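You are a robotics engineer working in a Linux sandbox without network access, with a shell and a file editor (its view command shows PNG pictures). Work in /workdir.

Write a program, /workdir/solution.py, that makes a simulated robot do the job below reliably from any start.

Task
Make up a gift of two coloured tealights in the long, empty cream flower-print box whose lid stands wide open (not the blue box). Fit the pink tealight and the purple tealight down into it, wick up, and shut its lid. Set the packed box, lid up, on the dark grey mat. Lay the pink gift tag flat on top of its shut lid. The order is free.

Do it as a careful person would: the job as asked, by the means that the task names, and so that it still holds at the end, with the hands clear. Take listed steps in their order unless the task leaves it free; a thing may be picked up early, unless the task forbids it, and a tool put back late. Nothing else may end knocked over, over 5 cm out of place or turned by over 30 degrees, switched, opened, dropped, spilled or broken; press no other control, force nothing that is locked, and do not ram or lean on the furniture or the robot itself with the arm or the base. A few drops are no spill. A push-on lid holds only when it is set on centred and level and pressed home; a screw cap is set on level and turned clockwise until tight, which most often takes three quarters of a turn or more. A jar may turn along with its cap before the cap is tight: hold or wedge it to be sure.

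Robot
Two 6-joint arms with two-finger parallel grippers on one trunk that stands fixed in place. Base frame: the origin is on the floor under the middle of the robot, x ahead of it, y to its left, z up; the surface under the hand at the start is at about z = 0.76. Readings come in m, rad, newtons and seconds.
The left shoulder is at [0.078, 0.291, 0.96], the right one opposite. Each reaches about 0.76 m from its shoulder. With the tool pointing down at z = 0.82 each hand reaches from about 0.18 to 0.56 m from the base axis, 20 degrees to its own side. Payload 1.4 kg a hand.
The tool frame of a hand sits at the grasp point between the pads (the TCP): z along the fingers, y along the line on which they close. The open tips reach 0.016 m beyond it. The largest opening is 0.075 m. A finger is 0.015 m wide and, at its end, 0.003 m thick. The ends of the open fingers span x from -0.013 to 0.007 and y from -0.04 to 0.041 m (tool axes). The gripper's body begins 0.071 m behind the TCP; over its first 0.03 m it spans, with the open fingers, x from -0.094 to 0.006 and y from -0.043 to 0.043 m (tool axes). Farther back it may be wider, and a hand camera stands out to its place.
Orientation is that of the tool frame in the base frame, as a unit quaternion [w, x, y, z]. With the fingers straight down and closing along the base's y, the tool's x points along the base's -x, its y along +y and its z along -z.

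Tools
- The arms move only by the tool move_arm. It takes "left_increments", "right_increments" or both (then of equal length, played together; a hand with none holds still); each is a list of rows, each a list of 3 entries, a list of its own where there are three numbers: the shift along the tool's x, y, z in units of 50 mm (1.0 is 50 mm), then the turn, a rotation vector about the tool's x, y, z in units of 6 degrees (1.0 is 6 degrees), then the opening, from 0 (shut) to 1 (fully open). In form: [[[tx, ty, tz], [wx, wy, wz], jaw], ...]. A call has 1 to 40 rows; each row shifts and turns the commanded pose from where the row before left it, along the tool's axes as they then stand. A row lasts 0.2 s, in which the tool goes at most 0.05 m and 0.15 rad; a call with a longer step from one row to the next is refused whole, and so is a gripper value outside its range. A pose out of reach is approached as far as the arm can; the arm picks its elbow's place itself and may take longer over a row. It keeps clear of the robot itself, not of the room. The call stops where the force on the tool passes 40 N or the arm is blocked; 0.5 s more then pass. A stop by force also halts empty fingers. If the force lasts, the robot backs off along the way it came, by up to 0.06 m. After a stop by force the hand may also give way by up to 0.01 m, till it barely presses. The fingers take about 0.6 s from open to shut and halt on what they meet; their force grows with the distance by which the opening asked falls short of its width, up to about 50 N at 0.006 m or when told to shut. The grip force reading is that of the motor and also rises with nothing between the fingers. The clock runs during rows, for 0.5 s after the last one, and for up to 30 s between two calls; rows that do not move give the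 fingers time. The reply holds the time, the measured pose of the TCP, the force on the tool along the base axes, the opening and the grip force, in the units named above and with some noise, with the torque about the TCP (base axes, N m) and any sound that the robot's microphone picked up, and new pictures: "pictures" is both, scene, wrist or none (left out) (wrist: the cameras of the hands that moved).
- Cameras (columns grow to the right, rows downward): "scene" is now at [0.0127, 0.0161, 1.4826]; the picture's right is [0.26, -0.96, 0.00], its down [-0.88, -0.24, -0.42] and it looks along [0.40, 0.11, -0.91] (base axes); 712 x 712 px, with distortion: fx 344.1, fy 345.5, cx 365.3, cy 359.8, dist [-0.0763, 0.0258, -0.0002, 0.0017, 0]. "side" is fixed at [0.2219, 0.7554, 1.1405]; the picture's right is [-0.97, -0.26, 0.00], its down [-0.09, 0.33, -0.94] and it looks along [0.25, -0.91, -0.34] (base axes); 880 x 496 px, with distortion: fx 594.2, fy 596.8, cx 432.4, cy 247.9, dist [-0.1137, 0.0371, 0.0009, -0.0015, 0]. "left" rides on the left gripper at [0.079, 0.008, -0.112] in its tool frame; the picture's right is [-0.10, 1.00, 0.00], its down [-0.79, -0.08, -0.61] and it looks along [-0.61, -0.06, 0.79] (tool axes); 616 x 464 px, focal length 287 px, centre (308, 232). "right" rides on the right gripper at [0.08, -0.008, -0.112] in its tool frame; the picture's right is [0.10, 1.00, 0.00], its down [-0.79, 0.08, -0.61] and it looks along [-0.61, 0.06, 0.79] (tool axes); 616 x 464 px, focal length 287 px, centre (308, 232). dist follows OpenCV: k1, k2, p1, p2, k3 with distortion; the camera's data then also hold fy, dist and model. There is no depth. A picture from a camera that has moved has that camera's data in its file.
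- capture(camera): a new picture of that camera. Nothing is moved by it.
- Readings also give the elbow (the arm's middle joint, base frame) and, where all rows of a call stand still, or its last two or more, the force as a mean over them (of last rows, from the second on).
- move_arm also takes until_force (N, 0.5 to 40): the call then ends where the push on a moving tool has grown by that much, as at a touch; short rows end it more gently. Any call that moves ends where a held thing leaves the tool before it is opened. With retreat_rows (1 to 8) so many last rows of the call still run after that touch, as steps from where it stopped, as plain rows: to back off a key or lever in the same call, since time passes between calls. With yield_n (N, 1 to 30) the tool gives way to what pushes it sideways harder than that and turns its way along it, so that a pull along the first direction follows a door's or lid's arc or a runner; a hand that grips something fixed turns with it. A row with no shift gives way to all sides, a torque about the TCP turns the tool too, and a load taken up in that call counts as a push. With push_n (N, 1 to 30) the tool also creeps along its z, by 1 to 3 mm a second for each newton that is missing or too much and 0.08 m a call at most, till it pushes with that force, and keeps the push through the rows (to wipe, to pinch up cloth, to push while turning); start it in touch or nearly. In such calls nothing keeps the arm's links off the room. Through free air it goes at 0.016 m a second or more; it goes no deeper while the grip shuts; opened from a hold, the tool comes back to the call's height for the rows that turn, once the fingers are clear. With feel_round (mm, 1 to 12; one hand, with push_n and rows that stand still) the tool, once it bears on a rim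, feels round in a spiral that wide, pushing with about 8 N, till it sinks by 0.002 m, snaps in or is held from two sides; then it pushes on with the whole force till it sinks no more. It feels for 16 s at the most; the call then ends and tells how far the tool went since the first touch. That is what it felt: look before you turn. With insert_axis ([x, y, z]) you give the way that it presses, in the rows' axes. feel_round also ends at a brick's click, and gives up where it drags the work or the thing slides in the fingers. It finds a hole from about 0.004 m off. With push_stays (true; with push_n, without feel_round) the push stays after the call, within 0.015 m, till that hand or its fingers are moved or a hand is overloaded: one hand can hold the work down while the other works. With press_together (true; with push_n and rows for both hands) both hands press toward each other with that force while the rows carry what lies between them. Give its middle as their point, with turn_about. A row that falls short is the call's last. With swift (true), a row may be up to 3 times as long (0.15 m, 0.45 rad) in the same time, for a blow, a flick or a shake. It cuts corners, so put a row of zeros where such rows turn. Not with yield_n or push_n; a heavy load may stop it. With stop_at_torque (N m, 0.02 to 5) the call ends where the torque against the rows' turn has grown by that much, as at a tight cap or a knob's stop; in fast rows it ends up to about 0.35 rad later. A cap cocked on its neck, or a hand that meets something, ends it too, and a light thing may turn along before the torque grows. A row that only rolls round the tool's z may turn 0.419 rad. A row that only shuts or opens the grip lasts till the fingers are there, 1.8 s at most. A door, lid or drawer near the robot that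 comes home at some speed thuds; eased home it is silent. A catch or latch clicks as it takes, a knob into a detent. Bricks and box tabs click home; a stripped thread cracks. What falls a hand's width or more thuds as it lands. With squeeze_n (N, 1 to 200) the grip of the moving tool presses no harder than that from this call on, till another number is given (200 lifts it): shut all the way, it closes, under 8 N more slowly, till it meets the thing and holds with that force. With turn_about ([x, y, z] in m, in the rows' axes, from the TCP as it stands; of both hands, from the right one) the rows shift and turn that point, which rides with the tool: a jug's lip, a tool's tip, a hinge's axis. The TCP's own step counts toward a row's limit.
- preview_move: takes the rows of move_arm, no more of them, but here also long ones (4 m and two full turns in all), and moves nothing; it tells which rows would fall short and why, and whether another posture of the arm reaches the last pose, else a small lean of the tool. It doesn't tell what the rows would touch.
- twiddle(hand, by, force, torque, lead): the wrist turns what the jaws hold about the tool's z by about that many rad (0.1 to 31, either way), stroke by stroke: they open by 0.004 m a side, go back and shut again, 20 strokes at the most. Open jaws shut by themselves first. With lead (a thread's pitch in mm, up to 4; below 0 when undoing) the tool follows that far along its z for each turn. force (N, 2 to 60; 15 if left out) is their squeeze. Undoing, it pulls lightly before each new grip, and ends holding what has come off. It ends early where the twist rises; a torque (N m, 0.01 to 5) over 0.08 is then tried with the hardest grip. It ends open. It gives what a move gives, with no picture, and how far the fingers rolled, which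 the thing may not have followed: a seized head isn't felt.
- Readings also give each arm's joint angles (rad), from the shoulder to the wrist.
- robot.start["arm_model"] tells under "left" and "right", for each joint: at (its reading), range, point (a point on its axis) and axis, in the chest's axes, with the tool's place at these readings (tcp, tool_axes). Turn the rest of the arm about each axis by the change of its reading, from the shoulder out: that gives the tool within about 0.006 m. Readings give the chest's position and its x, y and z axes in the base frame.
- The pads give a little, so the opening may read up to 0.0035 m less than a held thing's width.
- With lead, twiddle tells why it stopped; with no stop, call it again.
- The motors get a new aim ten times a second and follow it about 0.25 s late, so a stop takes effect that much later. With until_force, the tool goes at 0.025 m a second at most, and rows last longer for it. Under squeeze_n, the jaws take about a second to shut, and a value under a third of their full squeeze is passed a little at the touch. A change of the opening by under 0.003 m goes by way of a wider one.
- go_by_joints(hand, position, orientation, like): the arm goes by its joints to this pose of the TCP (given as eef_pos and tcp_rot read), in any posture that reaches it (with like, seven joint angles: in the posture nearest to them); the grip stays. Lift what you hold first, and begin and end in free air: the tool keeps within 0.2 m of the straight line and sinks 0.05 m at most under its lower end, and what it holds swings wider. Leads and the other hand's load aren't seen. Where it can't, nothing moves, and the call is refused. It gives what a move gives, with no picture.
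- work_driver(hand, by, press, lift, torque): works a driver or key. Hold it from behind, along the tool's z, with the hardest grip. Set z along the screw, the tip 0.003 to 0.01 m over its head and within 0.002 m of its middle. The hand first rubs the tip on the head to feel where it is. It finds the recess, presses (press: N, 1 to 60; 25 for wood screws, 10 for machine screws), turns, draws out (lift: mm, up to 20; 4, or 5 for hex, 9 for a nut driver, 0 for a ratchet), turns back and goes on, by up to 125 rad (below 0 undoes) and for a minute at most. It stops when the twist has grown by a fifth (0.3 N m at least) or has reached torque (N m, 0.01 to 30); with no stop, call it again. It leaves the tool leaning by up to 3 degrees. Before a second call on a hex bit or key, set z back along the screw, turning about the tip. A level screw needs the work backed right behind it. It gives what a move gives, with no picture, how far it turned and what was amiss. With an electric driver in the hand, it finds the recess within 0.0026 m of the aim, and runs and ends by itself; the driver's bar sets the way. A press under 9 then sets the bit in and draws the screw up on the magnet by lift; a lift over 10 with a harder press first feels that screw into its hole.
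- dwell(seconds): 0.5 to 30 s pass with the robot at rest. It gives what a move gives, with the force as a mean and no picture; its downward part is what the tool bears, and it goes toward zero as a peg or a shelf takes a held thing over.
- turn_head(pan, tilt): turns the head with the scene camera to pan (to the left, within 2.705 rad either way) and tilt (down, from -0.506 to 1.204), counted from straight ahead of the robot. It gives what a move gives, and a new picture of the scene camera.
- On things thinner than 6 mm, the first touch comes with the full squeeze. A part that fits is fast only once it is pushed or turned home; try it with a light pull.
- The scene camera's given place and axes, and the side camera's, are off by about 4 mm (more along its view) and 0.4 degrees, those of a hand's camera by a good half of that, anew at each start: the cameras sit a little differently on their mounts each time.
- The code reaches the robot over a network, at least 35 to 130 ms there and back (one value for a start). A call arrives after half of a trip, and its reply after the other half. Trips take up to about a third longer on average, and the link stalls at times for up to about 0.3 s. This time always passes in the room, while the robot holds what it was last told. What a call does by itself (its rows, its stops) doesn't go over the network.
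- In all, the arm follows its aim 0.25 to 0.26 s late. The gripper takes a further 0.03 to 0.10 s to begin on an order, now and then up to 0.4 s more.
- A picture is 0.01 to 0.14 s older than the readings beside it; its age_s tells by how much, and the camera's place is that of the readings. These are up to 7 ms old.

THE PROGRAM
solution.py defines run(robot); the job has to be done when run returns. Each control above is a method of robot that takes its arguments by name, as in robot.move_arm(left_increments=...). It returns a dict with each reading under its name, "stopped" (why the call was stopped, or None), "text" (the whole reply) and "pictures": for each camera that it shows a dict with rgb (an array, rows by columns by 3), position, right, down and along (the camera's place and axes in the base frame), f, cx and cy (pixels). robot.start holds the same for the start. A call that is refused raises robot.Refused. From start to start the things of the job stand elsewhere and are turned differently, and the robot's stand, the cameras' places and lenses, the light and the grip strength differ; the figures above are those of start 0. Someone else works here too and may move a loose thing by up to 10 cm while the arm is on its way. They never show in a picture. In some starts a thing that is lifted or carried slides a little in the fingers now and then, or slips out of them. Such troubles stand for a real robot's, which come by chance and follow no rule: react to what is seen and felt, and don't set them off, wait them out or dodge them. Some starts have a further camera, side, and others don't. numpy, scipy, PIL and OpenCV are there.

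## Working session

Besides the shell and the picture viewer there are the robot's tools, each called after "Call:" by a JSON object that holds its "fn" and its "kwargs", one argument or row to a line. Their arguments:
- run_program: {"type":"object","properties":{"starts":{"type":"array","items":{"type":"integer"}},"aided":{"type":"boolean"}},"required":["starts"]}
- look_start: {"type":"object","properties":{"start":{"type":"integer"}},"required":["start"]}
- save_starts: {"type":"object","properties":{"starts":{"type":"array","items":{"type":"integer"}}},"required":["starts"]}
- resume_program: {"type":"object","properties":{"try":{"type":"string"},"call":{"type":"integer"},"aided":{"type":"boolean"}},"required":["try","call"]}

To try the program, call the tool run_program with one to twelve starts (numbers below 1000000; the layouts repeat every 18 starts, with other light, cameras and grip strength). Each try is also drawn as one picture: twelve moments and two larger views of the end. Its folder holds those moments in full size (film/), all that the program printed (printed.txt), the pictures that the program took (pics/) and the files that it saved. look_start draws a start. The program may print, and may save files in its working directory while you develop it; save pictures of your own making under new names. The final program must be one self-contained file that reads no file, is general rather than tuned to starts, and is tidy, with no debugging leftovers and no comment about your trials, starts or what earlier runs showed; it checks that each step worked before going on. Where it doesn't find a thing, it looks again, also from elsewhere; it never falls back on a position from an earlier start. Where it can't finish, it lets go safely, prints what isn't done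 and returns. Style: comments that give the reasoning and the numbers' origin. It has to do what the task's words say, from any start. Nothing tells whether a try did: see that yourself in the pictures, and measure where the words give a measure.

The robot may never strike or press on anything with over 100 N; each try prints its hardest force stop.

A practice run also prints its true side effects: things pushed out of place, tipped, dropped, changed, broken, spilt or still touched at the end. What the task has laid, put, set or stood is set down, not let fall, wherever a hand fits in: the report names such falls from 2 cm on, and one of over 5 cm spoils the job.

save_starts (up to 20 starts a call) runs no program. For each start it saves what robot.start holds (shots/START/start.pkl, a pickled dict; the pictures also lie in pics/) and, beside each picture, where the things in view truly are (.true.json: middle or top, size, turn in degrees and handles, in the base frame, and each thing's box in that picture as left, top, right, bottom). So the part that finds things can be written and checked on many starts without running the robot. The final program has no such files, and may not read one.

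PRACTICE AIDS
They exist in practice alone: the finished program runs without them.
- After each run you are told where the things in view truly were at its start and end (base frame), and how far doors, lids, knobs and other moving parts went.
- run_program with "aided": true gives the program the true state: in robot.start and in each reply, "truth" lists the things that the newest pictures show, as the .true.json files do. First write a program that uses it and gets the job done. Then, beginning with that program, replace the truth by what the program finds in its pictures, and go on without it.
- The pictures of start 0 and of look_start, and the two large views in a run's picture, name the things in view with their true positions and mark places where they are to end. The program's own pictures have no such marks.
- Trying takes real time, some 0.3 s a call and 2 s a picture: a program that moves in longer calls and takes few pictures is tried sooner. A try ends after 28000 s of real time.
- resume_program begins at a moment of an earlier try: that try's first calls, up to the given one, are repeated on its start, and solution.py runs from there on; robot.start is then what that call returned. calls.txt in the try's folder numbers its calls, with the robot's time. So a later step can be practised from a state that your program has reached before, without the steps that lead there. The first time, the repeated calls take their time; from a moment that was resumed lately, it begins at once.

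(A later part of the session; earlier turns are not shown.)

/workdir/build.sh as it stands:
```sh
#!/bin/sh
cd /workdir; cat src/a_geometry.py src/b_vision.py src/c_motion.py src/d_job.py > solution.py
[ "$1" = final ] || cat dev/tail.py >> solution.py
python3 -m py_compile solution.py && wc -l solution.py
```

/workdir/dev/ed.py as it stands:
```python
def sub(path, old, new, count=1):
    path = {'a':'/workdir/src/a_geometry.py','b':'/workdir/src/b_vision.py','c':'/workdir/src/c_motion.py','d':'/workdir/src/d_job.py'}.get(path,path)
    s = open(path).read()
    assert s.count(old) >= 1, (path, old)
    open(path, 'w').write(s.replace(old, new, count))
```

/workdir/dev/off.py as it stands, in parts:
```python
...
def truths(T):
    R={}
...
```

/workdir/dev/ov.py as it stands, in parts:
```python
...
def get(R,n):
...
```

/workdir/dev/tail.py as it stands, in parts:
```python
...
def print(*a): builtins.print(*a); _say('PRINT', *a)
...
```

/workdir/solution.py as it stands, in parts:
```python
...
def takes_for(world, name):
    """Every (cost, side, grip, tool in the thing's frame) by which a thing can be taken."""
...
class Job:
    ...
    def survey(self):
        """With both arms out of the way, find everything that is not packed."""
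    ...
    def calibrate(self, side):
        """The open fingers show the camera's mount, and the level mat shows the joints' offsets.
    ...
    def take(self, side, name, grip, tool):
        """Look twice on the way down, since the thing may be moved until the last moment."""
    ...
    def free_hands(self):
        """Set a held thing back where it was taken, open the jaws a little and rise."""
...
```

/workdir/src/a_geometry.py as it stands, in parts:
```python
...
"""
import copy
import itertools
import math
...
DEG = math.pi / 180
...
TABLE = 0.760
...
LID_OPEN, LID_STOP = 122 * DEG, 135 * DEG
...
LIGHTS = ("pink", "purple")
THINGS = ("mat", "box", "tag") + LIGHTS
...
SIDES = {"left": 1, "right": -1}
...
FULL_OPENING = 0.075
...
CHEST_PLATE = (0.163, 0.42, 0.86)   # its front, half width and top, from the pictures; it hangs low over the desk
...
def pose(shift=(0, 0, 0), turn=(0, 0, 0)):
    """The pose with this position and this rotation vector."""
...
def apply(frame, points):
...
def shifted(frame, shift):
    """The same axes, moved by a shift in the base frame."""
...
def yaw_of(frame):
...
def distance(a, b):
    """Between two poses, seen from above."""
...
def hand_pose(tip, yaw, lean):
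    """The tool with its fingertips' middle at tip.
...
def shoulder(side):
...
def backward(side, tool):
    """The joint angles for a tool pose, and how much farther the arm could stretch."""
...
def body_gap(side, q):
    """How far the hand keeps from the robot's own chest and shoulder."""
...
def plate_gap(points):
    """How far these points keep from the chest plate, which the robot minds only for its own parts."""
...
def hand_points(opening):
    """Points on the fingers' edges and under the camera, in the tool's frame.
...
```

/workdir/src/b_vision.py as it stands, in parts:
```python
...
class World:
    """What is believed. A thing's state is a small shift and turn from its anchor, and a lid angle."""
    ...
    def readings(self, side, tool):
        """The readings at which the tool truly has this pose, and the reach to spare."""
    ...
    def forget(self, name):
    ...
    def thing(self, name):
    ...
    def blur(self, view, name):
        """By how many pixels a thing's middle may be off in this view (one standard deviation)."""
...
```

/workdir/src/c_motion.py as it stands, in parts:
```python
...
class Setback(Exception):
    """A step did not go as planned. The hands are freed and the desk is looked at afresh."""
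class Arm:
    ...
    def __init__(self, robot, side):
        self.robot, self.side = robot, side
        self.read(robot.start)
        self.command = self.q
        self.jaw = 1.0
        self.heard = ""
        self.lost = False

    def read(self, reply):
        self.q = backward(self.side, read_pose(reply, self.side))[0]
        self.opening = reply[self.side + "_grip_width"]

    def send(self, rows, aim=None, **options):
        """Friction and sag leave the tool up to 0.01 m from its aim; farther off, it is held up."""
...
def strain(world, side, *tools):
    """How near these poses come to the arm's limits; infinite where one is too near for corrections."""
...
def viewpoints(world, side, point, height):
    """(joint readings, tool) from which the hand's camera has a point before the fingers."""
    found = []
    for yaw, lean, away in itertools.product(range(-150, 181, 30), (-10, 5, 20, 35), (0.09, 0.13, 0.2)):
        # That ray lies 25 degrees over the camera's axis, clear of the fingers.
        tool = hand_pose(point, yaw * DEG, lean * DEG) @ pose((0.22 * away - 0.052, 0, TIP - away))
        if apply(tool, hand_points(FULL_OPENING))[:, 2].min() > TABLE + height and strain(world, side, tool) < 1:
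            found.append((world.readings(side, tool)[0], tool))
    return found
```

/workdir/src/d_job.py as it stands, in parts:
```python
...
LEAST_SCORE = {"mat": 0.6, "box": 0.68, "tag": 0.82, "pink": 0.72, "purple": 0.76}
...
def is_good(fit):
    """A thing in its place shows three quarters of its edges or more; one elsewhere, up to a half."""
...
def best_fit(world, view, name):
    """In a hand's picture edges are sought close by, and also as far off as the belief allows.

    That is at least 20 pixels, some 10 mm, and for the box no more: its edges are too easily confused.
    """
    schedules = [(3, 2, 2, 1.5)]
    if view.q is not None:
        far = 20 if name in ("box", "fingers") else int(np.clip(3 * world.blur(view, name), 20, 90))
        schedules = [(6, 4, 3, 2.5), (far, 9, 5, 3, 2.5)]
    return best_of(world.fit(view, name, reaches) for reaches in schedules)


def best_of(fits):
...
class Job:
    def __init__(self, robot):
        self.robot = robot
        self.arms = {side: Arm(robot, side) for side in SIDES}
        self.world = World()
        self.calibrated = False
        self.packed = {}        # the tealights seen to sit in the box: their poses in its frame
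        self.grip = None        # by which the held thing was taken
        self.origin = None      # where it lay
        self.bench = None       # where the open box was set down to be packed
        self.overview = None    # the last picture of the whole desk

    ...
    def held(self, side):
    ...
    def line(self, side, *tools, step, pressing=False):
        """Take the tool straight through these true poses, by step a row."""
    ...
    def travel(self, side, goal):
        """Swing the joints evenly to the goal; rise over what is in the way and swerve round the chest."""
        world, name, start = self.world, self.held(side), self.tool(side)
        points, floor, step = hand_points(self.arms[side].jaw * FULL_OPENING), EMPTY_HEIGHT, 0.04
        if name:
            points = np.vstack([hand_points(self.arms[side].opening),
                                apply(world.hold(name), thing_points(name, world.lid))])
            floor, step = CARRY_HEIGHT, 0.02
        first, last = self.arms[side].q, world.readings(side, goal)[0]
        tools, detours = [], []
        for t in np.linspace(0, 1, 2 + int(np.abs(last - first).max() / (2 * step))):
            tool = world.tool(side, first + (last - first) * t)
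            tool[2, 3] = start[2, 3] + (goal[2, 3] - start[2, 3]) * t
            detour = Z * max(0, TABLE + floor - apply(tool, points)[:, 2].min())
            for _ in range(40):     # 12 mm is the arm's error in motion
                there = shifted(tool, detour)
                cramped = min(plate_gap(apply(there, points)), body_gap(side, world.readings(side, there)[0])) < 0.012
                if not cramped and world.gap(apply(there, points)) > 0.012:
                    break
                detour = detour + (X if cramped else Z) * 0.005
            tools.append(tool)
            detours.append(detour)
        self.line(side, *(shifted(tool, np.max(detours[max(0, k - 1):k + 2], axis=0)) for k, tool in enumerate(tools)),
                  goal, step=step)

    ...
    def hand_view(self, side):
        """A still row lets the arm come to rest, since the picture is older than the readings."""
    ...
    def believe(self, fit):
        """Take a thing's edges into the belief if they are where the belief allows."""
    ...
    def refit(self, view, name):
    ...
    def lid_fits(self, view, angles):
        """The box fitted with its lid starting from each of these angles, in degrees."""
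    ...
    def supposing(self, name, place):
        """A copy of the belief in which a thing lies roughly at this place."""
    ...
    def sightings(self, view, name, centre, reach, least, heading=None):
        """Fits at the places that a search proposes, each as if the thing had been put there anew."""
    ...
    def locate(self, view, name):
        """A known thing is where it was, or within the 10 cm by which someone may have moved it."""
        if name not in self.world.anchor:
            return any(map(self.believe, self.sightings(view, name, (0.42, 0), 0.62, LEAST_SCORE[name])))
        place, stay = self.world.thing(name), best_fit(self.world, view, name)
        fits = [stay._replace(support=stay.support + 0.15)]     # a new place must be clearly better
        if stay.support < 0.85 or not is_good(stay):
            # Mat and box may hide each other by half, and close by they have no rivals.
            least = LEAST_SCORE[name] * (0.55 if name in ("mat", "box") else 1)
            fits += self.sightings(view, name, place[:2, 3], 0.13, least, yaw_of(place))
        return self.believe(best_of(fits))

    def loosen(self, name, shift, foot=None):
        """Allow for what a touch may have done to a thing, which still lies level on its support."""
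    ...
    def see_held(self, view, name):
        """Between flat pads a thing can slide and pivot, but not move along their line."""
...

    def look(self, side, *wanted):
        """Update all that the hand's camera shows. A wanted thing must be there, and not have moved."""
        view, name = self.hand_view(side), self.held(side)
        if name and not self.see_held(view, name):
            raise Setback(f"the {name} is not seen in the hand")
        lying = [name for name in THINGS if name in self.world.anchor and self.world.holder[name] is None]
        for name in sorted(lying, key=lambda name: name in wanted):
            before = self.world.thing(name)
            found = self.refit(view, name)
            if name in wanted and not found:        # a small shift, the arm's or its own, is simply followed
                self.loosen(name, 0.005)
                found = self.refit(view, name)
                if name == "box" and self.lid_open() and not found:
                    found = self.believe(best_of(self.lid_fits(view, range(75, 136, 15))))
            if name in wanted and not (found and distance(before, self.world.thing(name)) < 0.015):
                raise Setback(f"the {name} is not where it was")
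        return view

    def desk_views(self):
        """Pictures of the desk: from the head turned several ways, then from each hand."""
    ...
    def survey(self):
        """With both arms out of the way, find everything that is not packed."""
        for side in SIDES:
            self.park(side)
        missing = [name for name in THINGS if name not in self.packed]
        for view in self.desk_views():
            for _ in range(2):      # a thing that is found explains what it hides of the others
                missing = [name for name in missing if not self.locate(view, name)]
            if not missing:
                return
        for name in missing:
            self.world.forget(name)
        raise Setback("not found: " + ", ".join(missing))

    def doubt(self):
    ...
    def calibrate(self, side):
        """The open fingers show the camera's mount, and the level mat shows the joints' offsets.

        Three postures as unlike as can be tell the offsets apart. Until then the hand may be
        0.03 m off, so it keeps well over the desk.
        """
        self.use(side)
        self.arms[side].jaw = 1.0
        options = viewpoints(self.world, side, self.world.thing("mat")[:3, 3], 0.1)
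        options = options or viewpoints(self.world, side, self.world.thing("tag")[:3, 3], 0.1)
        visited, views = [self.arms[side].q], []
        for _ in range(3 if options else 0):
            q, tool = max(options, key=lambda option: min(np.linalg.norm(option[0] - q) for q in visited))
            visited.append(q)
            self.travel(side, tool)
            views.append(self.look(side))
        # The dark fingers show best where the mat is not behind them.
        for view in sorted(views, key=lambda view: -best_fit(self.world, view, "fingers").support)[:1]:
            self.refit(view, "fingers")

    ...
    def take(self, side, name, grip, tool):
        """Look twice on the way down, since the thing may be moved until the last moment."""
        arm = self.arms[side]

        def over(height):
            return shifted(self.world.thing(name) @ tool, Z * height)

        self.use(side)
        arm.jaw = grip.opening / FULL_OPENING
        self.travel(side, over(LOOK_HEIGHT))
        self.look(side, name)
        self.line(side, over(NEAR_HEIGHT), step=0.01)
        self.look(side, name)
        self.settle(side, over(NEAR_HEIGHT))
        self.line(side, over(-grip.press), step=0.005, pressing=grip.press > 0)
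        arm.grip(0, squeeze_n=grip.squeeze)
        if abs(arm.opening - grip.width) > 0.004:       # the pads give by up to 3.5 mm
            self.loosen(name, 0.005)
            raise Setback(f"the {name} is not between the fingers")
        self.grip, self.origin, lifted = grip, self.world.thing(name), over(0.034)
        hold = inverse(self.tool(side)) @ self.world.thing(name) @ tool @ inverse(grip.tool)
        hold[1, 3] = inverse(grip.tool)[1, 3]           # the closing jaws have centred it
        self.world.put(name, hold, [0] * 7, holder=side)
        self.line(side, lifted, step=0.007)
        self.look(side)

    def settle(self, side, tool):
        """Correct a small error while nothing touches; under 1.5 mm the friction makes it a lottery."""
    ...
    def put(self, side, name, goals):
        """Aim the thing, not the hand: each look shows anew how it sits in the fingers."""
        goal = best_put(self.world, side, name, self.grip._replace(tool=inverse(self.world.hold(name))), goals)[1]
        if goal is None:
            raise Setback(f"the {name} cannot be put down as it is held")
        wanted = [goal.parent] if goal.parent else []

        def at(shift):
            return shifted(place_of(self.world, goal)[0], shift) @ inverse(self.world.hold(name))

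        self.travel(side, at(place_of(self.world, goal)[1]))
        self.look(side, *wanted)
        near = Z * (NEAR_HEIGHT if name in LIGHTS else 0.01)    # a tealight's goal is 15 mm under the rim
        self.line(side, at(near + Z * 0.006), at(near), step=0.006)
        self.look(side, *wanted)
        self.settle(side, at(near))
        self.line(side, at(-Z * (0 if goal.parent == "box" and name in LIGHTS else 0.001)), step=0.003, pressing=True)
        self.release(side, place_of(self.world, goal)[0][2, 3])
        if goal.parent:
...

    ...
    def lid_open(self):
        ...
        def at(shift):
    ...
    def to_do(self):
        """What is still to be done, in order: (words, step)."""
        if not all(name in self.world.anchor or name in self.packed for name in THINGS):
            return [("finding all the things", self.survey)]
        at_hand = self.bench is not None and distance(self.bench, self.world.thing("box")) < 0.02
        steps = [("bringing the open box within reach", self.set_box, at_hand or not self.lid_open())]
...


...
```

```bash
cd /workdir && cat > /tmp/e1.py <<'EOF'
exec(open('/workdir/dev/ed.py').read())
sub('a', "import copy\n", "import contextlib\nimport copy\n")
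sub('b', """    found = []
    for _ in range(3):
        i, j""", """    best[cells[pad:-pad, pad:-pad, 0] < CHEST_PLATE[0]] = -1        # the plate is as dark as the mat
    found = []
    for _ in range(3):
        i, j""")
sub('c', """            self.command = self.q
            if not reply["stopped"]:    # going to where it stands takes the strain off and resets the command
                self.robot.go_by_joints(hand=self.side, position=reply[self.side + "_eef_pos"],
                                        orientation=reply[self.side + "_tcp_rot"],
                                        like=reply[self.side + "_joint angles"])
            raise""", """            self.command = self.q
            self.lost = "left the tool" in str(reply["stopped"])
            if not reply["stopped"]:
                # Going to where it stands resets the command, as a stop does. It is refused
                # only at the arm's limits, where the robot has done that itself.
                with contextlib.suppress(self.robot.Refused):
                    self.robot.go_by_joints(hand=self.side, position=reply[self.side + "_eef_pos"],
                                            orientation=reply[self.side + "_tcp_rot"],
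                                            like=reply[self.side + "_joint angles"])
            raise""")
sub('c', """        if apply(tool, hand_points(FULL_OPENING))[:, 2].min() > TABLE + height and strain(world, side, tool) < 1:
""", """        x, _, z = apply(tool, hand_points(FULL_OPENING)).min(axis=0)
        if x > CHEST_PLATE[0] and z > TABLE + height and strain(world, side, tool) < 1:
""")
sub('d', """    schedules = [(3, 2, 2, 1.5)]
    if view.q is not None:
""", """    schedules = [(3, 2, 2, 1.5)] + [(12, 5, 3, 2, 1.5)] * (name == "mat")
    if view.q is not None:
""")
sub('d', """            for _ in range(40):     # 12 mm is the arm's error in motion
                there = shifted(tool, detour)
                cramped = min(plate_gap(apply(there, points)), body_gap(side, world.readings(side, there)[0])) < 0.012
""", """            for _ in range(40):     # 12 mm is the arm's error in motion; body_gap has its own on top
                there = shifted(tool, detour)
                cramped = (plate_gap(apply(there, points)) < 0.012
                           or body_gap(side, world.readings(side, there)[0]) < 0.03)
""")
sub('d', """        if name not in self.world.anchor:
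            return any(map(self.believe, self.sightings(view, name, (0.42, 0), 0.62, LEAST_SCORE[name])))
        place, stay = self.world.thing(name), best_fit(self.world, view, name)
        fits = [stay._replace(support=stay.support + 0.15)]     # a new place must be clearly better
        if stay.support < 0.85 or not is_good(stay):
            # Mat and box may hide each other by half, and close by they have no rivals.
            least = LEAST_SCORE[name] * (0.55 if name in ("mat", "box") else 1)
            fits += self.sightings(view, name, place[:2, 3], 0.13, least, yaw_of(place))
        return self.believe(best_of(fits))
""", """        if name in self.world.anchor:
            place, stay = self.world.thing(name), best_fit(self.world, view, name)
            fits = [stay._replace(support=stay.support + 0.15)]     # a new place must be clearly better
            if stay.support < 0.85 or not is_good(stay):
                # Mat and box may hide each other by half, and close by they have no rivals.
                least = LEAST_SCORE[name] * (0.55 if name in ("mat", "box") else 1)
                fits += self.sightings(view, name, place[:2, 3], 0.13, least, yaw_of(place))
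                fits += [best_fit(self.supposing(name, place), view, name)] * (name == "mat")
            if self.believe(best_of(fits)):
                return True
        return any(map(self.believe, self.sightings(view, name, (0.42, 0), 0.62, LEAST_SCORE[name])))
""")
sub('d', '''"""A known thing is where it was, or within the 10 cm by which someone may have moved it."""''',
 '''"""Seek a thing where it was, within the 10 cm by which someone may have moved it, and anywhere."""''')
sub('d', '''    def look(self, side, *wanted):
        """Update all that the hand's camera shows. A wanted thing must be there, and not have moved."""
        view, name = self.hand_view(side), self.held(side)
        if name and not self.see_held(view, name):
            raise Setback(f"the {name} is not seen in the hand")
        lying = [name for name in THINGS if name in self.world.anchor and self.world.holder[name] is None]
        for name in sorted(lying, key=lambda name: name in wanted):
            before = self.world.thing(name)
            found = self.refit(view, name)
            if name in wanted and not found:        # a small shift, the arm's or its own, is simply followed
                self.loosen(name, 0.005)
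                found = self.refit(view, name)
                if name == "box" and self.lid_open() and not found:
                    found = self.believe(best_of(self.lid_fits(view, range(75, 136, 15))))
            if name in wanted and not (found and distance(before, self.world.thing(name)) < 0.015):
                raise Setback(f"the {name} is not where it was")
        return view
''', '''    def see_others(self, view, skip):
        """Things seen by the way refine the arm's errors; a wrong match would spoil them, so be strict."""
        for name in THINGS:
            if name != skip and self.world.holder.get(name, "") is None and self.world.blur(view, name) < 8:
                fit = best_fit(self.world, view, name)
                if fit.seen >= 25 and fit.support > 0.8 and fit.surprise < 15:
                    self.world = fit.world

    def see_wanted(self, view, name, least):
        """A small shift is simply followed; a lid may have swung, and a fallen thing may lie aslant."""
        before = self.world.thing(name)
        fits = [best_fit(self.world, view, name)]
        if not is_good(fits[-1]):
            self.loosen(name, 0.005)
            fits.append(best_fit(self.world, view, name))
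        if not is_good(fits[-1]) and name == "box" and self.lid_open():
            fits += self.lid_fits(view, range(75, 136, 15))
        if not is_good(fits[-1]) and name not in ("mat", "box"):
            self.world.put(name, before, (0.005, 0.005, 0.005, 0.2, 0.2, 0.1, 0))
            fits.append(best_fit(self.world, view, name))
        found = self.believe(best_of(fits)) or best_of(fits).support > least
        return found and distance(before, self.world.thing(name)) < 0.015

    def look(self, side, wanted=None, least=1):
        """Update all that the hand's camera shows. The wanted thing must be there, and not have moved.

        Where a rough place will do, it is enough that the share least of its edges is found.
        """
        view, name = self.hand_view(side), self.held(side)
        if name and not self.see_held(view, name):
            raise Setback(f"the {name} is not seen in the hand")
        self.see_others(view, skip=wanted)
        if wanted and not self.see_wanted(view, wanted, least):
            raise Setback(f"the {wanted} is not where it was")
        return view
''')
sub('d', """        missing = [name for name in THINGS if name not in self.packed]
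        for view in self.desk_views():
            for _ in range(2):      # a thing that is found explains what it hides of the others
                missing = [name for name in missing if not self.locate(view, name)]
            if not missing:
                return
        for name in missing:
            self.world.forget(name)
        raise Setback("not found: " + ", ".join(missing))
""", """        self.missing = [name for name in THINGS if name not in self.packed]
        for view in self.desk_views():
            for _ in range(2):      # a thing that is found explains what it hides of the others
                self.missing = [name for name in self.missing if not self.locate(view, name)]
            if not self.missing:
                return
        raise Setback("not found: " + ", ".join(self.missing))
""")
sub('d', """        self.calibrated = False
        self.packed""", """        self.calibrated = False
        self.missing = THINGS   # what the last survey did not find
        self.packed""")
sub('d', """        if not all(name in self.world.anchor or name in self.packed for name in THINGS):
            return [("finding all the things", self.survey)]
""", """        missing = [name for name in THINGS
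                   if name in self.missing or not (name in self.world.anchor or name in self.packed)]
        if missing:
            return [("finding the " + ", ".join(missing), self.survey)]
""")
sub('d', """        options = viewpoints(self.world, side, self.world.thing("mat")[:3, 3], 0.1)
        options = options or viewpoints(self.world, side, self.world.thing("tag")[:3, 3], 0.1)
        visited, views = [self.arms[side].q], []
        for _ in range(3 if options else 0):
            q, tool = max(options, key=lambda option: min(np.linalg.norm(option[0] - q) for q in visited))
            visited.append(q)
            self.travel(side, tool)
            views.append(self.look(side))
""", """        for name in ("mat", "tag"):
            options = viewpoints(self.world, side, self.world.thing(name)[:3, 3], 0.1)
            if options:
                break
        visited, views = [self.arms[side].q], []
        while options and len(views) < 3:
            if len(visited) > len(views) + 3:
                raise Setback(f"the {name} is not where it was")
            q, tool = max(options, key=lambda option: min(np.linalg.norm(option[0] - q) for q in visited))
            visited.append(q)
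            self.travel(side, tool)
            view = self.hand_view(side)
            if self.refit(view, name):
                self.see_others(view, skip=name)
                views.append(view)
""")
sub('d', """        wanted = [goal.parent] if goal.parent else []

""", """        fine = name in LIGHTS and goal.parent == "box"      # box and tag hide much of what they go on

""")
sub('d', """        self.look(side, *wanted)
        near =""", """        self.look(side, goal.parent, 1 if fine else 0.5)
        near =""")
sub('d', """        self.look(side, *wanted)
        self.settle(side, at(near))
        self.line(side, at(-Z * (0 if goal.parent == "box" and name in LIGHTS else 0.001)), step=0.003, pressing=True)
""", """        self.look(side, "box" if fine else None)
        self.settle(side, at(near))
        self.line(side, at(-Z * (0 if fine else 0.001)), step=0.003, pressing=True)
""")
sub('d', """        self.grip, self.origin, lifted =""", """        arm.lost = False
        self.grip, self.origin, lifted =""")
EOF
python3 /tmp/e1.py && ./build.sh && cat dev/ov.py dev/layouts.py dev/p1.py | head -120
```

```text
1636 solution.py
# overlay of the belief on hand views of a run: ov.py run out kind calls...
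exec(open('/workdir/dev/off.py').read())
import os
def load(run):
    L=pickle.load(open(run+'/worlds.pkl','rb'))
    P=sorted(p for p in glob.glob(run+'/pics/*.png') if ('_left' in p or '_right' in p) and '/000_' not in p)
    assert len(P)==len(L),(len(P),len(L))
    R={}
    for p,(n,cam,q,op,wd,packed,truth) in zip(P,L):
        R[n]=(p,cam,q,op,wd,packed,truth)
    return R
def get(R,n):
    p,cam,q,op,wd,packed,truth=R[n]
    pic=json.load(open(p[:-4]+'.json'));pic=pic.get('camera',pic) if isinstance(pic.get('camera'),dict) else pic
    pic['rgb']=cv2.imread(p)[...,::-1]
    w=World();w.__dict__.update(wd)
    return View(cam,pic,q,op),w,pic['rgb']
def draw(view,w,rgb,names,centre,half=70,k=4):
    c=np.int32(view.project(w.camera(view),w.thing(centre)[:3,3]+Z*0.008))
    M=np.float32([[k,0,-k*(c[0]-half)+(k-1)/2],[0,k,-k*(c[1]-half)+(k-1)/2]])
    im=cv2.warpAffine(np.ascontiguousarray(rgb[...,::-1]),M,(2*half*k,2*half*k),flags=cv2.INTER_CUBIC)
    im=np.uint8(255*(im/255.)**0.75)
    for name in names:
        eye=apply(inverse(w.thing(name)),w.camera(view)[:3,3])
        p,d,l=sample_edges(outline(name,eye,w.lid),0.004)
        P=apply(w.thing(name),with_lid(p,l,w.lid));h=w.hidden(view,P,name)
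        for (u,v),hh in zip(view.project(w.camera(view),P)@M[:,:2].T+M[:,2],h):
            cv2.circle(im,(int(round(u)),int(round(v))),1,(255,0,0) if hh else (0,255,0),-1)
    return im
if __name__=='__main__':
    R=load(sys.argv[1]);name=sys.argv[3];ims=[]
    half=int(os.environ.get('HALF',50));k=int(os.environ.get('K',3))
    for n in map(int,sys.argv[4:]):
        view,w,rgb=get(R,n);im=draw(view,w,rgb,[name],name,half,k);cv2.putText(im,str(n),(3,14),0,0.5,(0,255,255),1);ims.append(im)
    cols=int(os.environ.get('COLS',4))
    while len(ims)%cols: ims.append(ims[0]*0)
    cv2.imwrite(sys.argv[2],np.vstack([np.hstack(ims[i:i+cols]) for i in range(0,len(ims),cols)]))
import json,glob,pickle,numpy as np
LAY={}
for s in range(18):
    T={}
    for f in sorted(glob.glob(f'/workdir/shots/{s}/pics/*.true.json')):
        for t in json.load(open(f))['things']:
            if 'centre' in t: T[(t['name'],tuple(t['centre']))]=t
    LAY[s]=list(T.values())
if __name__=='__main__':
  for s,T in LAY.items():
    g=lambda n:[t for t in T if t['name']==n]
    f=lambda t:f"({t['centre'][0]:.3f},{t['centre'][1]:.3f})"+(f"{t['yaw']:.0f}" if t['name']!='tealight' else '')
    print(s,'box',*map(f,g('flowered gift box')),'mat',*map(f,g('piercing mat')),'tl',*map(f,g('tealight')),'tag',*[f(t) for t in g('chipboard tag') if t['centre'][1]<0.15])
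exec(open('/workdir/dev/off.py').read());exec(open('/workdir/src/c_motion.py').read())
def desc(w,n,c):
    if c[1] is None: return f'{n} NONE'
    cost,side,grip,tool=c[1];T=w.thing(n)@tool
    return f"{n} {c[0]:.1f} {side[0]} lean{math.degrees(math.acos(-grip.tool[2,2])):.0f}"
for s in map(int,sys.argv[1:]) if len(sys.argv)>1 else range(18):
  for shut in (0,1):
    T=truths(LAY[s]);w=World();t0=time.time()
    for k in THINGS:w.put(k,T[k],[0]*7,LID_OPEN if k=='box' else None)
    if shut: w.put('box',pose((0.34,0.15,TABLE),Z*2.4),[0]*7,0)
    G=box_goals(w,mat_goals(T['mat']),['tag'] if shut else ['pink','purple','tag']);c=best_carry(w,'box',takes_for(w,'box'),G)
    line=f'{s} goals {len(G)} '+desc(w,'box',c)
    if c[1]:
        g=best_put(w,c[1][1],'box',c[1][2],G)[1];P=place_of(w,g)[0];line+=f" yaw {yaw_of(P)/DEG:.0f} off {distance(P,T['mat'])*1000:.0f} rest {g.cost:.1f}"
        w.put('box',P,[0]*7)
        for k in () if shut else LIGHTS:
            gs=light_goals((LANDING,-LANDING),[0]);c=best_carry(w,k,takes_for(w,k),gs);line+=' | '+desc(w,k,c)
        if not shut: c=best_lid_hand(w);line+=f' | lid {c[0]:.1f} {c[1]}'
        w.state[w.index['box'][6]]=0;line+=' | '+desc(w,'tag',best_carry(w,'tag',takes_for(w,'tag'),tag_goals()))
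    print(line,f'{time.time()-t0:.1f}s')
    if G: break
```

```bash
cd /workdir && cat > dev/p2.py <<'EOF'
exec(open('/workdir/dev/off.py').read());exec(open('/workdir/src/c_motion.py').read())
for s in range(18):
    T=truths(LAY[s]);w=World()
    for k in THINGS:w.put(k,T[k],[0]*7,LID_OPEN if k=='box' else None)
    line=f"{s} mat {T['mat'][:2,3]}"
    for side in SIDES:
        o=viewpoints(w,side,T['mat'][:3,3],0.1);o2=viewpoints(w,side,T['tag'][:3,3],0.1)
        line+=f' | {side} {len(o)} tag {len(o2)}'
        if o:
            swing = SIDES[side] * 70 * DEG
            vis=[backward(side,hand_pose(apply(pose(shoulder(side), Z * swing), X * 0.27), swing, 0))[0]]
            for _ in range(3):
                q,t=max(o,key=lambda option: min(np.linalg.norm(option[0] - q) for q in vis));line+=f" d{min(np.linalg.norm(q - v) for v in vis):.1f}/g{body_gap(side,q)*1000:.0f}";vis.append(q)
    print(line)
EOF
python3 dev/p2.py
```

```text
0 mat [0.3 0.2] | left 44 tag 9 d2.9/g76 d2.9/g50 d1.8/g165 | right 11 tag 47 d3.4/g47 d3.1/g134 d2.3/g76
1 mat [0.3 0.2] | left 46 tag 10 d2.9/g45 d2.8/g71 d1.8/g158 | right 4 tag 44 d2.8/g126 d1.7/g71 d0.8/g119
2 mat [0.3 0.1] | left 34 tag 24 d2.8/g69 d2.4/g118 d1.8/g132 | right 11 tag 28 d3.3/g70 d3.0/g132 d2.1/g64
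3 mat [0.2 0.1] | left 23 tag 4 d2.8/g69 d2.3/g63 d2.0/g109 | right 15 tag 46 d3.2/g54 d2.9/g63 d1.9/g36
4 mat [0.3 0. ] | left 39 tag 16 d2.9/g101 d2.8/g49 d1.8/g136 | right 34 tag 28 d3.1/g46 d2.9/g118 d2.1/g146
5 mat [0.3 0.1] | left 36 tag 23 d2.9/g81 d2.8/g80 d2.0/g142 | right 28 tag 28 d3.2/g36 d3.0/g98 d2.1/g130
6 mat [0.3 0.1] | left 39 tag 3 d2.9/g83 d2.8/g81 d2.0/g144 | right 21 tag 46 d3.2/g37 d2.8/g147 d1.9/g83
7 mat [0.3 0.1] | left 41 tag 8 d2.9/g91 d2.8/g43 d2.0/g153 | right 35 tag 26 d3.2/g40 d2.9/g108 d2.1/g138
8 mat [0.2 0.1] | left 2 tag 35 d2.6/g35 d2.0/g82 d0.0/g35 | right 4 tag 39 d2.9/g109 d1.3/g35 d0.5/g62
9 mat [ 0.4 -0. ] | left 26 tag 6 d3.0/g75 d2.9/g100 d1.9/g142 | right 43 tag 50 d2.8/g169 d2.8/g207 d2.3/g75
10 mat [0.3 0. ] | left 39 tag 6 d2.9/g102 d2.8/g50 d1.8/g137 | right 35 tag 49 d3.1/g47 d3.0/g147 d2.1/g76
11 mat [0.3 0.2] | left 37 tag 33 d2.8/g74 d2.7/g73 d1.9/g139 | right 9 tag 32 d3.0/g103 d2.8/g91 d1.4/g101
12 mat [0.3 0.2] | left 46 tag 17 d2.9/g98 d2.8/g69 d1.9/g194 | right 13 tag 43 d3.3/g65 d3.0/g163 d2.3/g110
13 mat [0.3 0. ] | left 38 tag 11 d3.0/g108 d2.8/g53 d1.8/g143 | right 34 tag 36 d2.9/g152 d2.9/g117 d2.1/g80
14 mat [0.3 0.2] | left 46 tag 17 d2.9/g98 d2.8/g69 d1.9/g194 | right 13 tag 47 d3.3/g65 d3.0/g163 d2.3/g110
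15 mat [0.3 0.1] | left 43 tag 22 d2.9/g112 d2.8/g42 d1.9/g151 | right 15 tag 24 d3.2/g107 d2.9/g153 d2.4/g67
16 mat [0.2 0.1] | left 27 tag 4 d2.8/g101 d2.5/g44 d1.9/g101 | right 12 tag 21 d3.3/g59 d2.8/g101 d2.1/g44
17 mat [ 0.3 -0.1] | left 25 tag 4 d3.2/g118 d3.0/g134 d2.3/g99 | right 46 tag 48 d2.9/g133 d2.8/g59 d2.0/g180
```

```bash
cd /workdir && cat build.sh && cat > dev/x_tag.py <<'EOF'

def _run(robot):
    job = Job(robot)
    job.survey(); job.calibrate('right'); job.survey()
    for squeeze, later, press in ((10, 10, 0.004), (10, 4, 0.004), (25, 25, 0.004), (10, 10, 0.001), (10, 4, 0.001), (25, 25, 0.001)):
        try:
            job.free_hands()
            _, side, grip, tool = min((t for t in takes_for(job.world, 'tag') if t[1] == 'right'), key=lambda t: t[0])
            t0 = _ST['t']; done = 0
            job.take(side, 'tag', grip._replace(squeeze=squeeze, press=press), tool)
            job.arms[side].grip(0, squeeze_n=later)
            T = job.tool(side); t0 = _ST['t']
            for done in range(5):
                job.line(side, shifted(T, (0, 0.05, 0.01)) @ pose(turn=Z * 0.4), T, shifted(T, (0.03, 0, 0.01)), T, step=0.02)
                robot.dwell(seconds=8)
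            job.look(side)
            print('RESULT held', squeeze, later, press, _ST['t'] - t0, job.arms[side].opening)
        except Setback as e:
            print('RESULT lost', squeeze, later, press, _ST['t'] - t0, e)
            job.free_hands(); job.survey()
    job.free_hands()
EOF
cat dev/x_tag.py >> solution.py
```

```text
#!/bin/sh
cd /workdir; cat src/a_geometry.py src/b_vision.py src/c_motion.py src/d_job.py > solution.py
[ "$1" = final ] || cat dev/tail.py >> solution.py
python3 -m py_compile solution.py && wc -l solution.py
```

Call:
{"fn": "run_program", "kwargs": {
  "starts": [0],
  "aided": true
}}

```text
start 0: the program ran to its end; ended at 601 s after 170 calls; force stops 0; side effects: none; picture: runs/026_start0/film.png
truly, at the start (base frame, m): tealight middle [0.5, -0.063, 0.772], turned -110.0 degrees; flowered gift box top [0.485, 0.055, 0.766], turned 99.0 degrees; tealight middle [0.516, 0.274, 0.767], turned -159.0 degrees; flowered gift box lid middle [0.455, 0.05, 0.805], turned to 120.2 degrees (shut 0.0, open 135.0); flowered gift box middle [0.485, 0.055, 0.774], turned 99.0 degrees; piercing mat top [0.312, 0.18, 0.769], turned 148.0 degrees; chipboard tag middle [0.333, -0.18, 0.761], turned 6.0 degrees; piercing mat middle [0.312, 0.18, 0.764], turned 152.0 degrees; peach paper sheet middle [0.495, -0.4, 0.76], its own corners [[0.417, -0.298, 0.761], [0.425, -0.508, 0.76], [0.573, -0.502, 0.76], [0.565, -0.293, 0.76]], 100% lying open; powdered tag middle [0.455, -0.625, 0.761], turned -85.0 degrees; ribbon middle [0.55, 0.137, 0.771], its own corners [[0.52, 0.152, 0.776], [0.52, 0.152, 0.767], [0.531, 0.107, 0.767], [0.53, 0.107, 0.776]], 13% lying open; peach ribbon spool middle [0.552, 0.137, 0.771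], turned -90.0 degrees; chipboard tag middle [0.465, 0.4, 0.761], turned -82.0 degrees; grid pad middle [0.57, 0.002, 0.762], turned -90.0 degrees; paper piercer middle [0.582, 0.034, 0.77], turned -64.0 degrees; rubber stamp middle [0.63, -0.44, 0.773], turned -80.0 degrees
truly, at the end (base frame, m): tealight middle [0.5, -0.063, 0.772], turned -110.0 degrees; flowered gift box top [0.485, 0.055, 0.766], turned 99.0 degrees; tealight middle [0.516, 0.274, 0.767], turned -159.0 degrees; flowered gift box lid middle [0.455, 0.05, 0.805], turned to 120.2 degrees (shut 0.0, open 135.0); flowered gift box middle [0.485, 0.055, 0.774], turned 99.0 degrees; piercing mat top [0.312, 0.18, 0.769], turned 148.0 degrees; chipboard tag middle [0.334, -0.18, 0.761], turned 4.0 degrees; bone folder middle [0.529, -0.107, 0.768], turned -148.0 degrees; ball stylus middle [0.559, -0.132, 0.77], turned -164.0 degrees; peach paper sheet middle [0.495, -0.4, 0.76], its own corners [[0.417, -0.298, 0.761], [0.425, -0.508, 0.76], [0.573, -0.502, 0.76], [0.565, -0.293, 0.76]], 100% lying open; tape runner middle [0.635, -0.178, 0.773], turned 6.0 degrees; grid pad middle [0.57, 0.002, 0.762], turned -90.0 degrees; paper piercer middle [0.582, 0.034, 0.77], turned -64.0 degrees; finished gift middle [0.646, -0.042, 0.782], turned -132.0 degrees; ink pad lid middle [0.64, -0.34, 0.773], turned -90.0 degrees; ink pad middle [0.64, -0.34, 0.767], turned -90.0 degrees
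truly, parts that move: flowered gift box lid turns from 0 (shut) to 135 (open) degrees: 120.2 at the start, 120.2 to 120.2 on the way, 120.2 at the end
RESULT held 10 10 0.004 65.19999999999999 0.0493
RESULT held 10 4 0.004 65.19999999999999 0.0494
RESULT held 25 25 0.004 65.19999999999999 0.0491
RESULT held 10 10 0.001 65.40000000000003 0.0492
RESULT held 10 4 0.001 65.30000000000001 0.0495
RESULT held 25 25 0.001 65.5 0.0489
```

```bash
cd /workdir && ./build.sh
```

```text
1636 solution.py
```

Call:
{"fn": "run_program", "kwargs": {
  "starts": [3,2,5,16],
  "aided": true
}}

```text
start 3: the program ran to its end; ended at 360 s after 136 calls; force stops 0; side effects: none; picture: runs/027_start3/film.png
truly, at the start (base frame, m): tealight middle [0.491, -0.064, 0.772], turned -26.0 degrees; flowered gift box top [0.485, 0.055, 0.766], turned 99.0 degrees; tealight middle [0.519, 0.277, 0.767], turned -45.0 degrees; flowered gift box lid middle [0.455, 0.05, 0.805], turned to 120.2 degrees (shut 0.0, open 135.0); flowered gift box middle [0.485, 0.055, 0.774], turned 99.0 degrees; piercing mat top [0.235, 0.105, 0.769], turned 104.0 degrees; chipboard tag middle [0.298, -0.228, 0.761], turned 66.0 degrees; piercing mat middle [0.235, 0.105, 0.764], turned 108.0 degrees; bone folder middle [0.529, -0.107, 0.768], turned -148.0 degrees; ball stylus middle [0.559, -0.132, 0.77], turned -164.0 degrees; ribbon middle [0.55, 0.137, 0.771], its own corners [[0.52, 0.152, 0.776], [0.52, 0.152, 0.767], [0.531, 0.107, 0.767], [0.53, 0.107, 0.776]], 13% lying open; peach ribbon spool middle [0.552, 0.137, 0.771], turned -90.0 degrees; grid pad middle [0.57, 0.002, 0.762], turned -90.0 degrees; paper piercer middle [0.582, 0.034, 0.77], turned -64.0 degrees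; tape runner middle [0.635, -0.178, 0.773], turned 6.0 degrees; chipboard tag middle [0.465, 0.4, 0.761], turned -82.0 degrees
truly, at the end (base frame, m): tealight middle [0.227, 0.12, 0.777], turned 2.0 degrees; flowered gift box top [0.254, 0.102, 0.77], turned -32.0 degrees; tealight middle [0.286, 0.082, 0.777], turned -167.0 degrees; flowered gift box lid middle [0.253, 0.1, 0.788], turned to -0.0 degrees (shut 0.0, open 135.0); flowered gift box middle [0.254, 0.102, 0.778], turned -32.0 degrees; piercing mat top [0.235, 0.105, 0.769], turned 104.0 degrees; chipboard tag middle [0.255, 0.102, 0.79], turned -32.0 degrees; powdered tag middle [0.455, -0.625, 0.761], turned -85.0 degrees; score board middle [0.5, 0.604, 0.767], turned -90.0 degrees; chipboard tag middle [0.465, 0.4, 0.761], turned -82.0 degrees; peach paper sheet middle [0.495, -0.4, 0.76], its own corners [[0.417, -0.298, 0.761], [0.425, -0.508, 0.76], [0.573, -0.502, 0.76], [0.565, -0.293, 0.76]], 100% lying open
truly, parts that move: flowered gift box lid turns from 0 (shut) to 135 (open) degrees: 120.2 at the start, -0 to 135 on the way, -0 at the end; green gift box lid turns from 0 (shut) to 135 (open) degrees: -0 at the start, -0 to -0 on the way, -0 at the end
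Looking afresh: the right arm stopped: stopped in row 16 (right hand): the held thing left the tool; the commanded pose is now the measured one
The gift is made up.

start 2: the program ran to its end; ended at 324 s after 118 calls; force stops 0; side effects: none; picture: runs/027_start2/film.png
truly, at the start (base frame, m): tealight middle [0.531, -0.074, 0.772], turned 103.0 degrees; flowered gift box top [0.535, 0.055, 0.766], turned 99.0 degrees; tealight middle [0.477, 0.305, 0.767], turned 62.0 degrees; flowered gift box lid middle [0.505, 0.05, 0.805], turned to 120.2 degrees (shut 0.0, open 135.0); flowered gift box middle [0.535, 0.055, 0.774], turned 99.0 degrees; piercing mat top [0.269, 0.147, 0.769], turned 17.0 degrees; chipboard tag middle [0.258, -0.053, 0.761], turned -119.0 degrees; piercing mat middle [0.269, 0.147, 0.764], turned 21.0 degrees; chipboard tag middle [0.515, 0.4, 0.761], turned -82.0 degrees; ribbon middle [0.6, 0.137, 0.771], its own corners [[0.57, 0.152, 0.776], [0.57, 0.152, 0.767], [0.581, 0.107, 0.767], [0.58, 0.107, 0.776]], 13% lying open; peach paper sheet middle [0.545, -0.4, 0.76], its own corners [[0.467, -0.298, 0.761], [0.475, -0.508, 0.76], [0.623, -0.502, 0.76], [0.615, -0.293, 0.76]], 100% lying open; peach ribbon spool middle [0.602, 0.137, 0.771], turned -90.0 degrees; chipboard tag middle [0.59, 0.41, 0.761], turned -96.0 degrees; powdered tag middle [0.505, -0.625, 0.761], turned -85.0 degrees; bead pot lid middle [0.71, 0.257, 0.784], turned -90.0 degrees; bead pot middle [0.713, 0.257, 0.773], turned -90.0 degrees
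truly, at the end (base frame, m): tealight middle [0.289, 0.128, 0.777], turned 134.0 degrees; flowered gift box top [0.268, 0.155, 0.77], turned -53.0 degrees; tealight middle [0.249, 0.182, 0.777], turned 99.0 degrees; flowered gift box lid middle [0.266, 0.153, 0.788], turned to -0.0 degrees (shut 0.0, open 135.0); flowered gift box middle [0.268, 0.155, 0.778], turned -53.0 degrees; piercing mat top [0.269, 0.147, 0.769], turned 17.0 degrees; chipboard tag middle [0.266, 0.159, 0.79], turned -52.0 degrees; powdered tag middle [0.505, -0.625, 0.761], turned -85.0 degrees
truly, parts that move: flowered gift box lid turns from 0 (shut) to 135 (open) degrees: 120.2 at the start, -0 to 135.1 on the way, -0 at the end; green gift box lid turns from 0 (shut) to 135 (open) degrees: -0 at the start, -0 to -0 on the way, -0 at the end
Looking afresh: the pink is not where it was
The gift is made up.

start 5: the program ran to its end; ended at 313 s after 114 calls; force stops 0; side effects: none; picture: runs/027_start5/film.png
truly, at the start (base frame, m): tealight middle [0.505, -0.063, 0.772], turned -91.0 degrees; flowered gift box top [0.535, 0.055, 0.766], turned 99.0 degrees; tealight middle [0.564, 0.304, 0.767], turned 171.0 degrees; flowered gift box lid middle [0.505, 0.05, 0.805], turned to 120.2 degrees (shut 0.0, open 135.0); flowered gift box middle [0.535, 0.055, 0.774], turned 99.0 degrees; piercing mat top [0.288, 0.065, 0.769], turned 13.0 degrees; chipboard tag middle [0.259, -0.065, 0.761], turned 104.0 degrees; piercing mat middle [0.288, 0.065, 0.764], turned 17.0 degrees; bone folder middle [0.579, -0.107, 0.768], turned -148.0 degrees; ball stylus middle [0.609, -0.132, 0.77], turned -164.0 degrees; grid pad middle [0.62, 0.002, 0.762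], turned -90.0 degrees; ribbon middle [0.6, 0.137, 0.771], its own corners [[0.57, 0.152, 0.776], [0.57, 0.152, 0.767], [0.581, 0.107, 0.767], [0.58, 0.107, 0.776]], 13% lying open; peach ribbon spool middle [0.602, 0.137, 0.771], turned -90.0 degrees; chipboard tag middle [0.515, 0.4, 0.761], turned -82.0 degrees; paper piercer middle [0.632, 0.034, 0.77], turned -64.0 degrees; tape runner middle [0.685, -0.178, 0.773], turned 6.0 degrees
truly, at the end (base frame, m): tealight middle [0.316, 0.075, 0.777], turned -15.0 degrees; flowered gift box top [0.288, 0.067, 0.77], turned 15.0 degrees; tealight middle [0.248, 0.056, 0.777], turned 97.0 degrees; flowered gift box lid middle [0.289, 0.064, 0.788], turned to -0.0 degrees (shut 0.0, open 135.0); flowered gift box middle [0.288, 0.067, 0.778], turned 15.0 degrees; piercing mat top [0.288, 0.065, 0.769], turned 13.0 degrees; chipboard tag middle [0.282, 0.066, 0.79], turned -164.0 degrees; powdered tag middle [0.505, -0.625, 0.761], turned -85.0 degrees; chipboard tag middle [0.515, 0.4, 0.761], turned -82.0 degrees
truly, parts that move: flowered gift box lid turns from 0 (shut) to 135 (open) degrees: 120.2 at the start, -0 to 120.8 on the way, -0 at the end
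The gift is made up.

start 16: the program ran to its end; ended at 341 s after 122 calls; force stops 0; side effects: none; picture: runs/027_start16/film.png
truly, at the start (base frame, m): tealight middle [0.483, -0.127, 0.772], turned -174.0 degrees; flowered gift box top [0.46, 0.0, 0.766], turned 98.0 degrees; tealight middle [0.41, 0.292, 0.767], turned -87.0 degrees; flowered gift box lid middle [0.43, -0.004, 0.805], turned to 120.9 degrees (shut 0.0, open 135.0); flowered gift box middle [0.46, 0.0, 0.774], turned 98.0 degrees; piercing mat top [0.245, 0.147, 0.769], turned 178.0 degrees; chipboard tag middle [0.238, -0.247, 0.761], turned -113.0 degrees; piercing mat middle [0.245, 0.147, 0.764], turned -178.0 degrees; peach paper sheet middle [0.495, -0.45, 0.76], its own corners [[0.417, -0.348, 0.761], [0.425, -0.558, 0.76], [0.573, -0.552, 0.76], [0.565, -0.342, 0.76]], 100% lying open; ribbon middle [0.55, 0.087, 0.771], its own corners [[0.52, 0.102, 0.776], [0.52, 0.102, 0.767], [0.531, 0.057, 0.767], [0.53, 0.057, 0.776]], 13% lying open; powdered tag middle [0.455, -0.675, 0.761], turned -85.0 degrees; peach ribbon spool middle [0.552, 0.087, 0.771], turned -90.0 degrees; chipboard tag middle [0.465, 0.35, 0.761], turned -82.0 degrees; chipboard tag middle [0.54, 0.36, 0.761], turned -96.0 degrees; rubber stamp middle [0.63, -0.49, 0.773], turned -80.0 degrees; paper piercer middle [0.582, -0.016, 0.77], turned -64.0 degrees
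truly, at the end (base frame, m): tealight middle [0.288, 0.14, 0.777], turned -130.0 degrees; flowered gift box top [0.255, 0.148, 0.77], turned -14.0 degrees; tealight middle [0.224, 0.155, 0.777], turned -145.0 degrees; flowered gift box lid middle [0.255, 0.145, 0.788], turned to -0.0 degrees (shut 0.0, open 135.0); flowered gift box middle [0.255, 0.148, 0.778], turned -14.0 degrees; piercing mat top [0.245, 0.147, 0.769], turned 178.0 degrees; chipboard tag middle [0.256, 0.148, 0.79], turned 166.0 degrees; powdered tag middle [0.455, -0.675, 0.761], turned -85.0 degrees; score board middle [0.5, 0.554, 0.767], turned -90.0 degrees; peach paper sheet middle [0.495, -0.45, 0.76], its own corners [[0.417, -0.348, 0.761], [0.425, -0.558, 0.76], [0.573, -0.552, 0.76], [0.565, -0.342, 0.76]], 100% lying open; chipboard tag middle [0.465, 0.35, 0.761], turned -82.0 degrees
truly, parts that move: flowered gift box lid turns from 0 (shut) to 135 (open) degrees: 120.9 at the start, -0 to 125.1 on the way, -0 at the end; green gift box lid turns from 0 (shut) to 135 (open) degrees: -0 at the start, -0 to -0 on the way, -0 at the end
The gift is made up.
```

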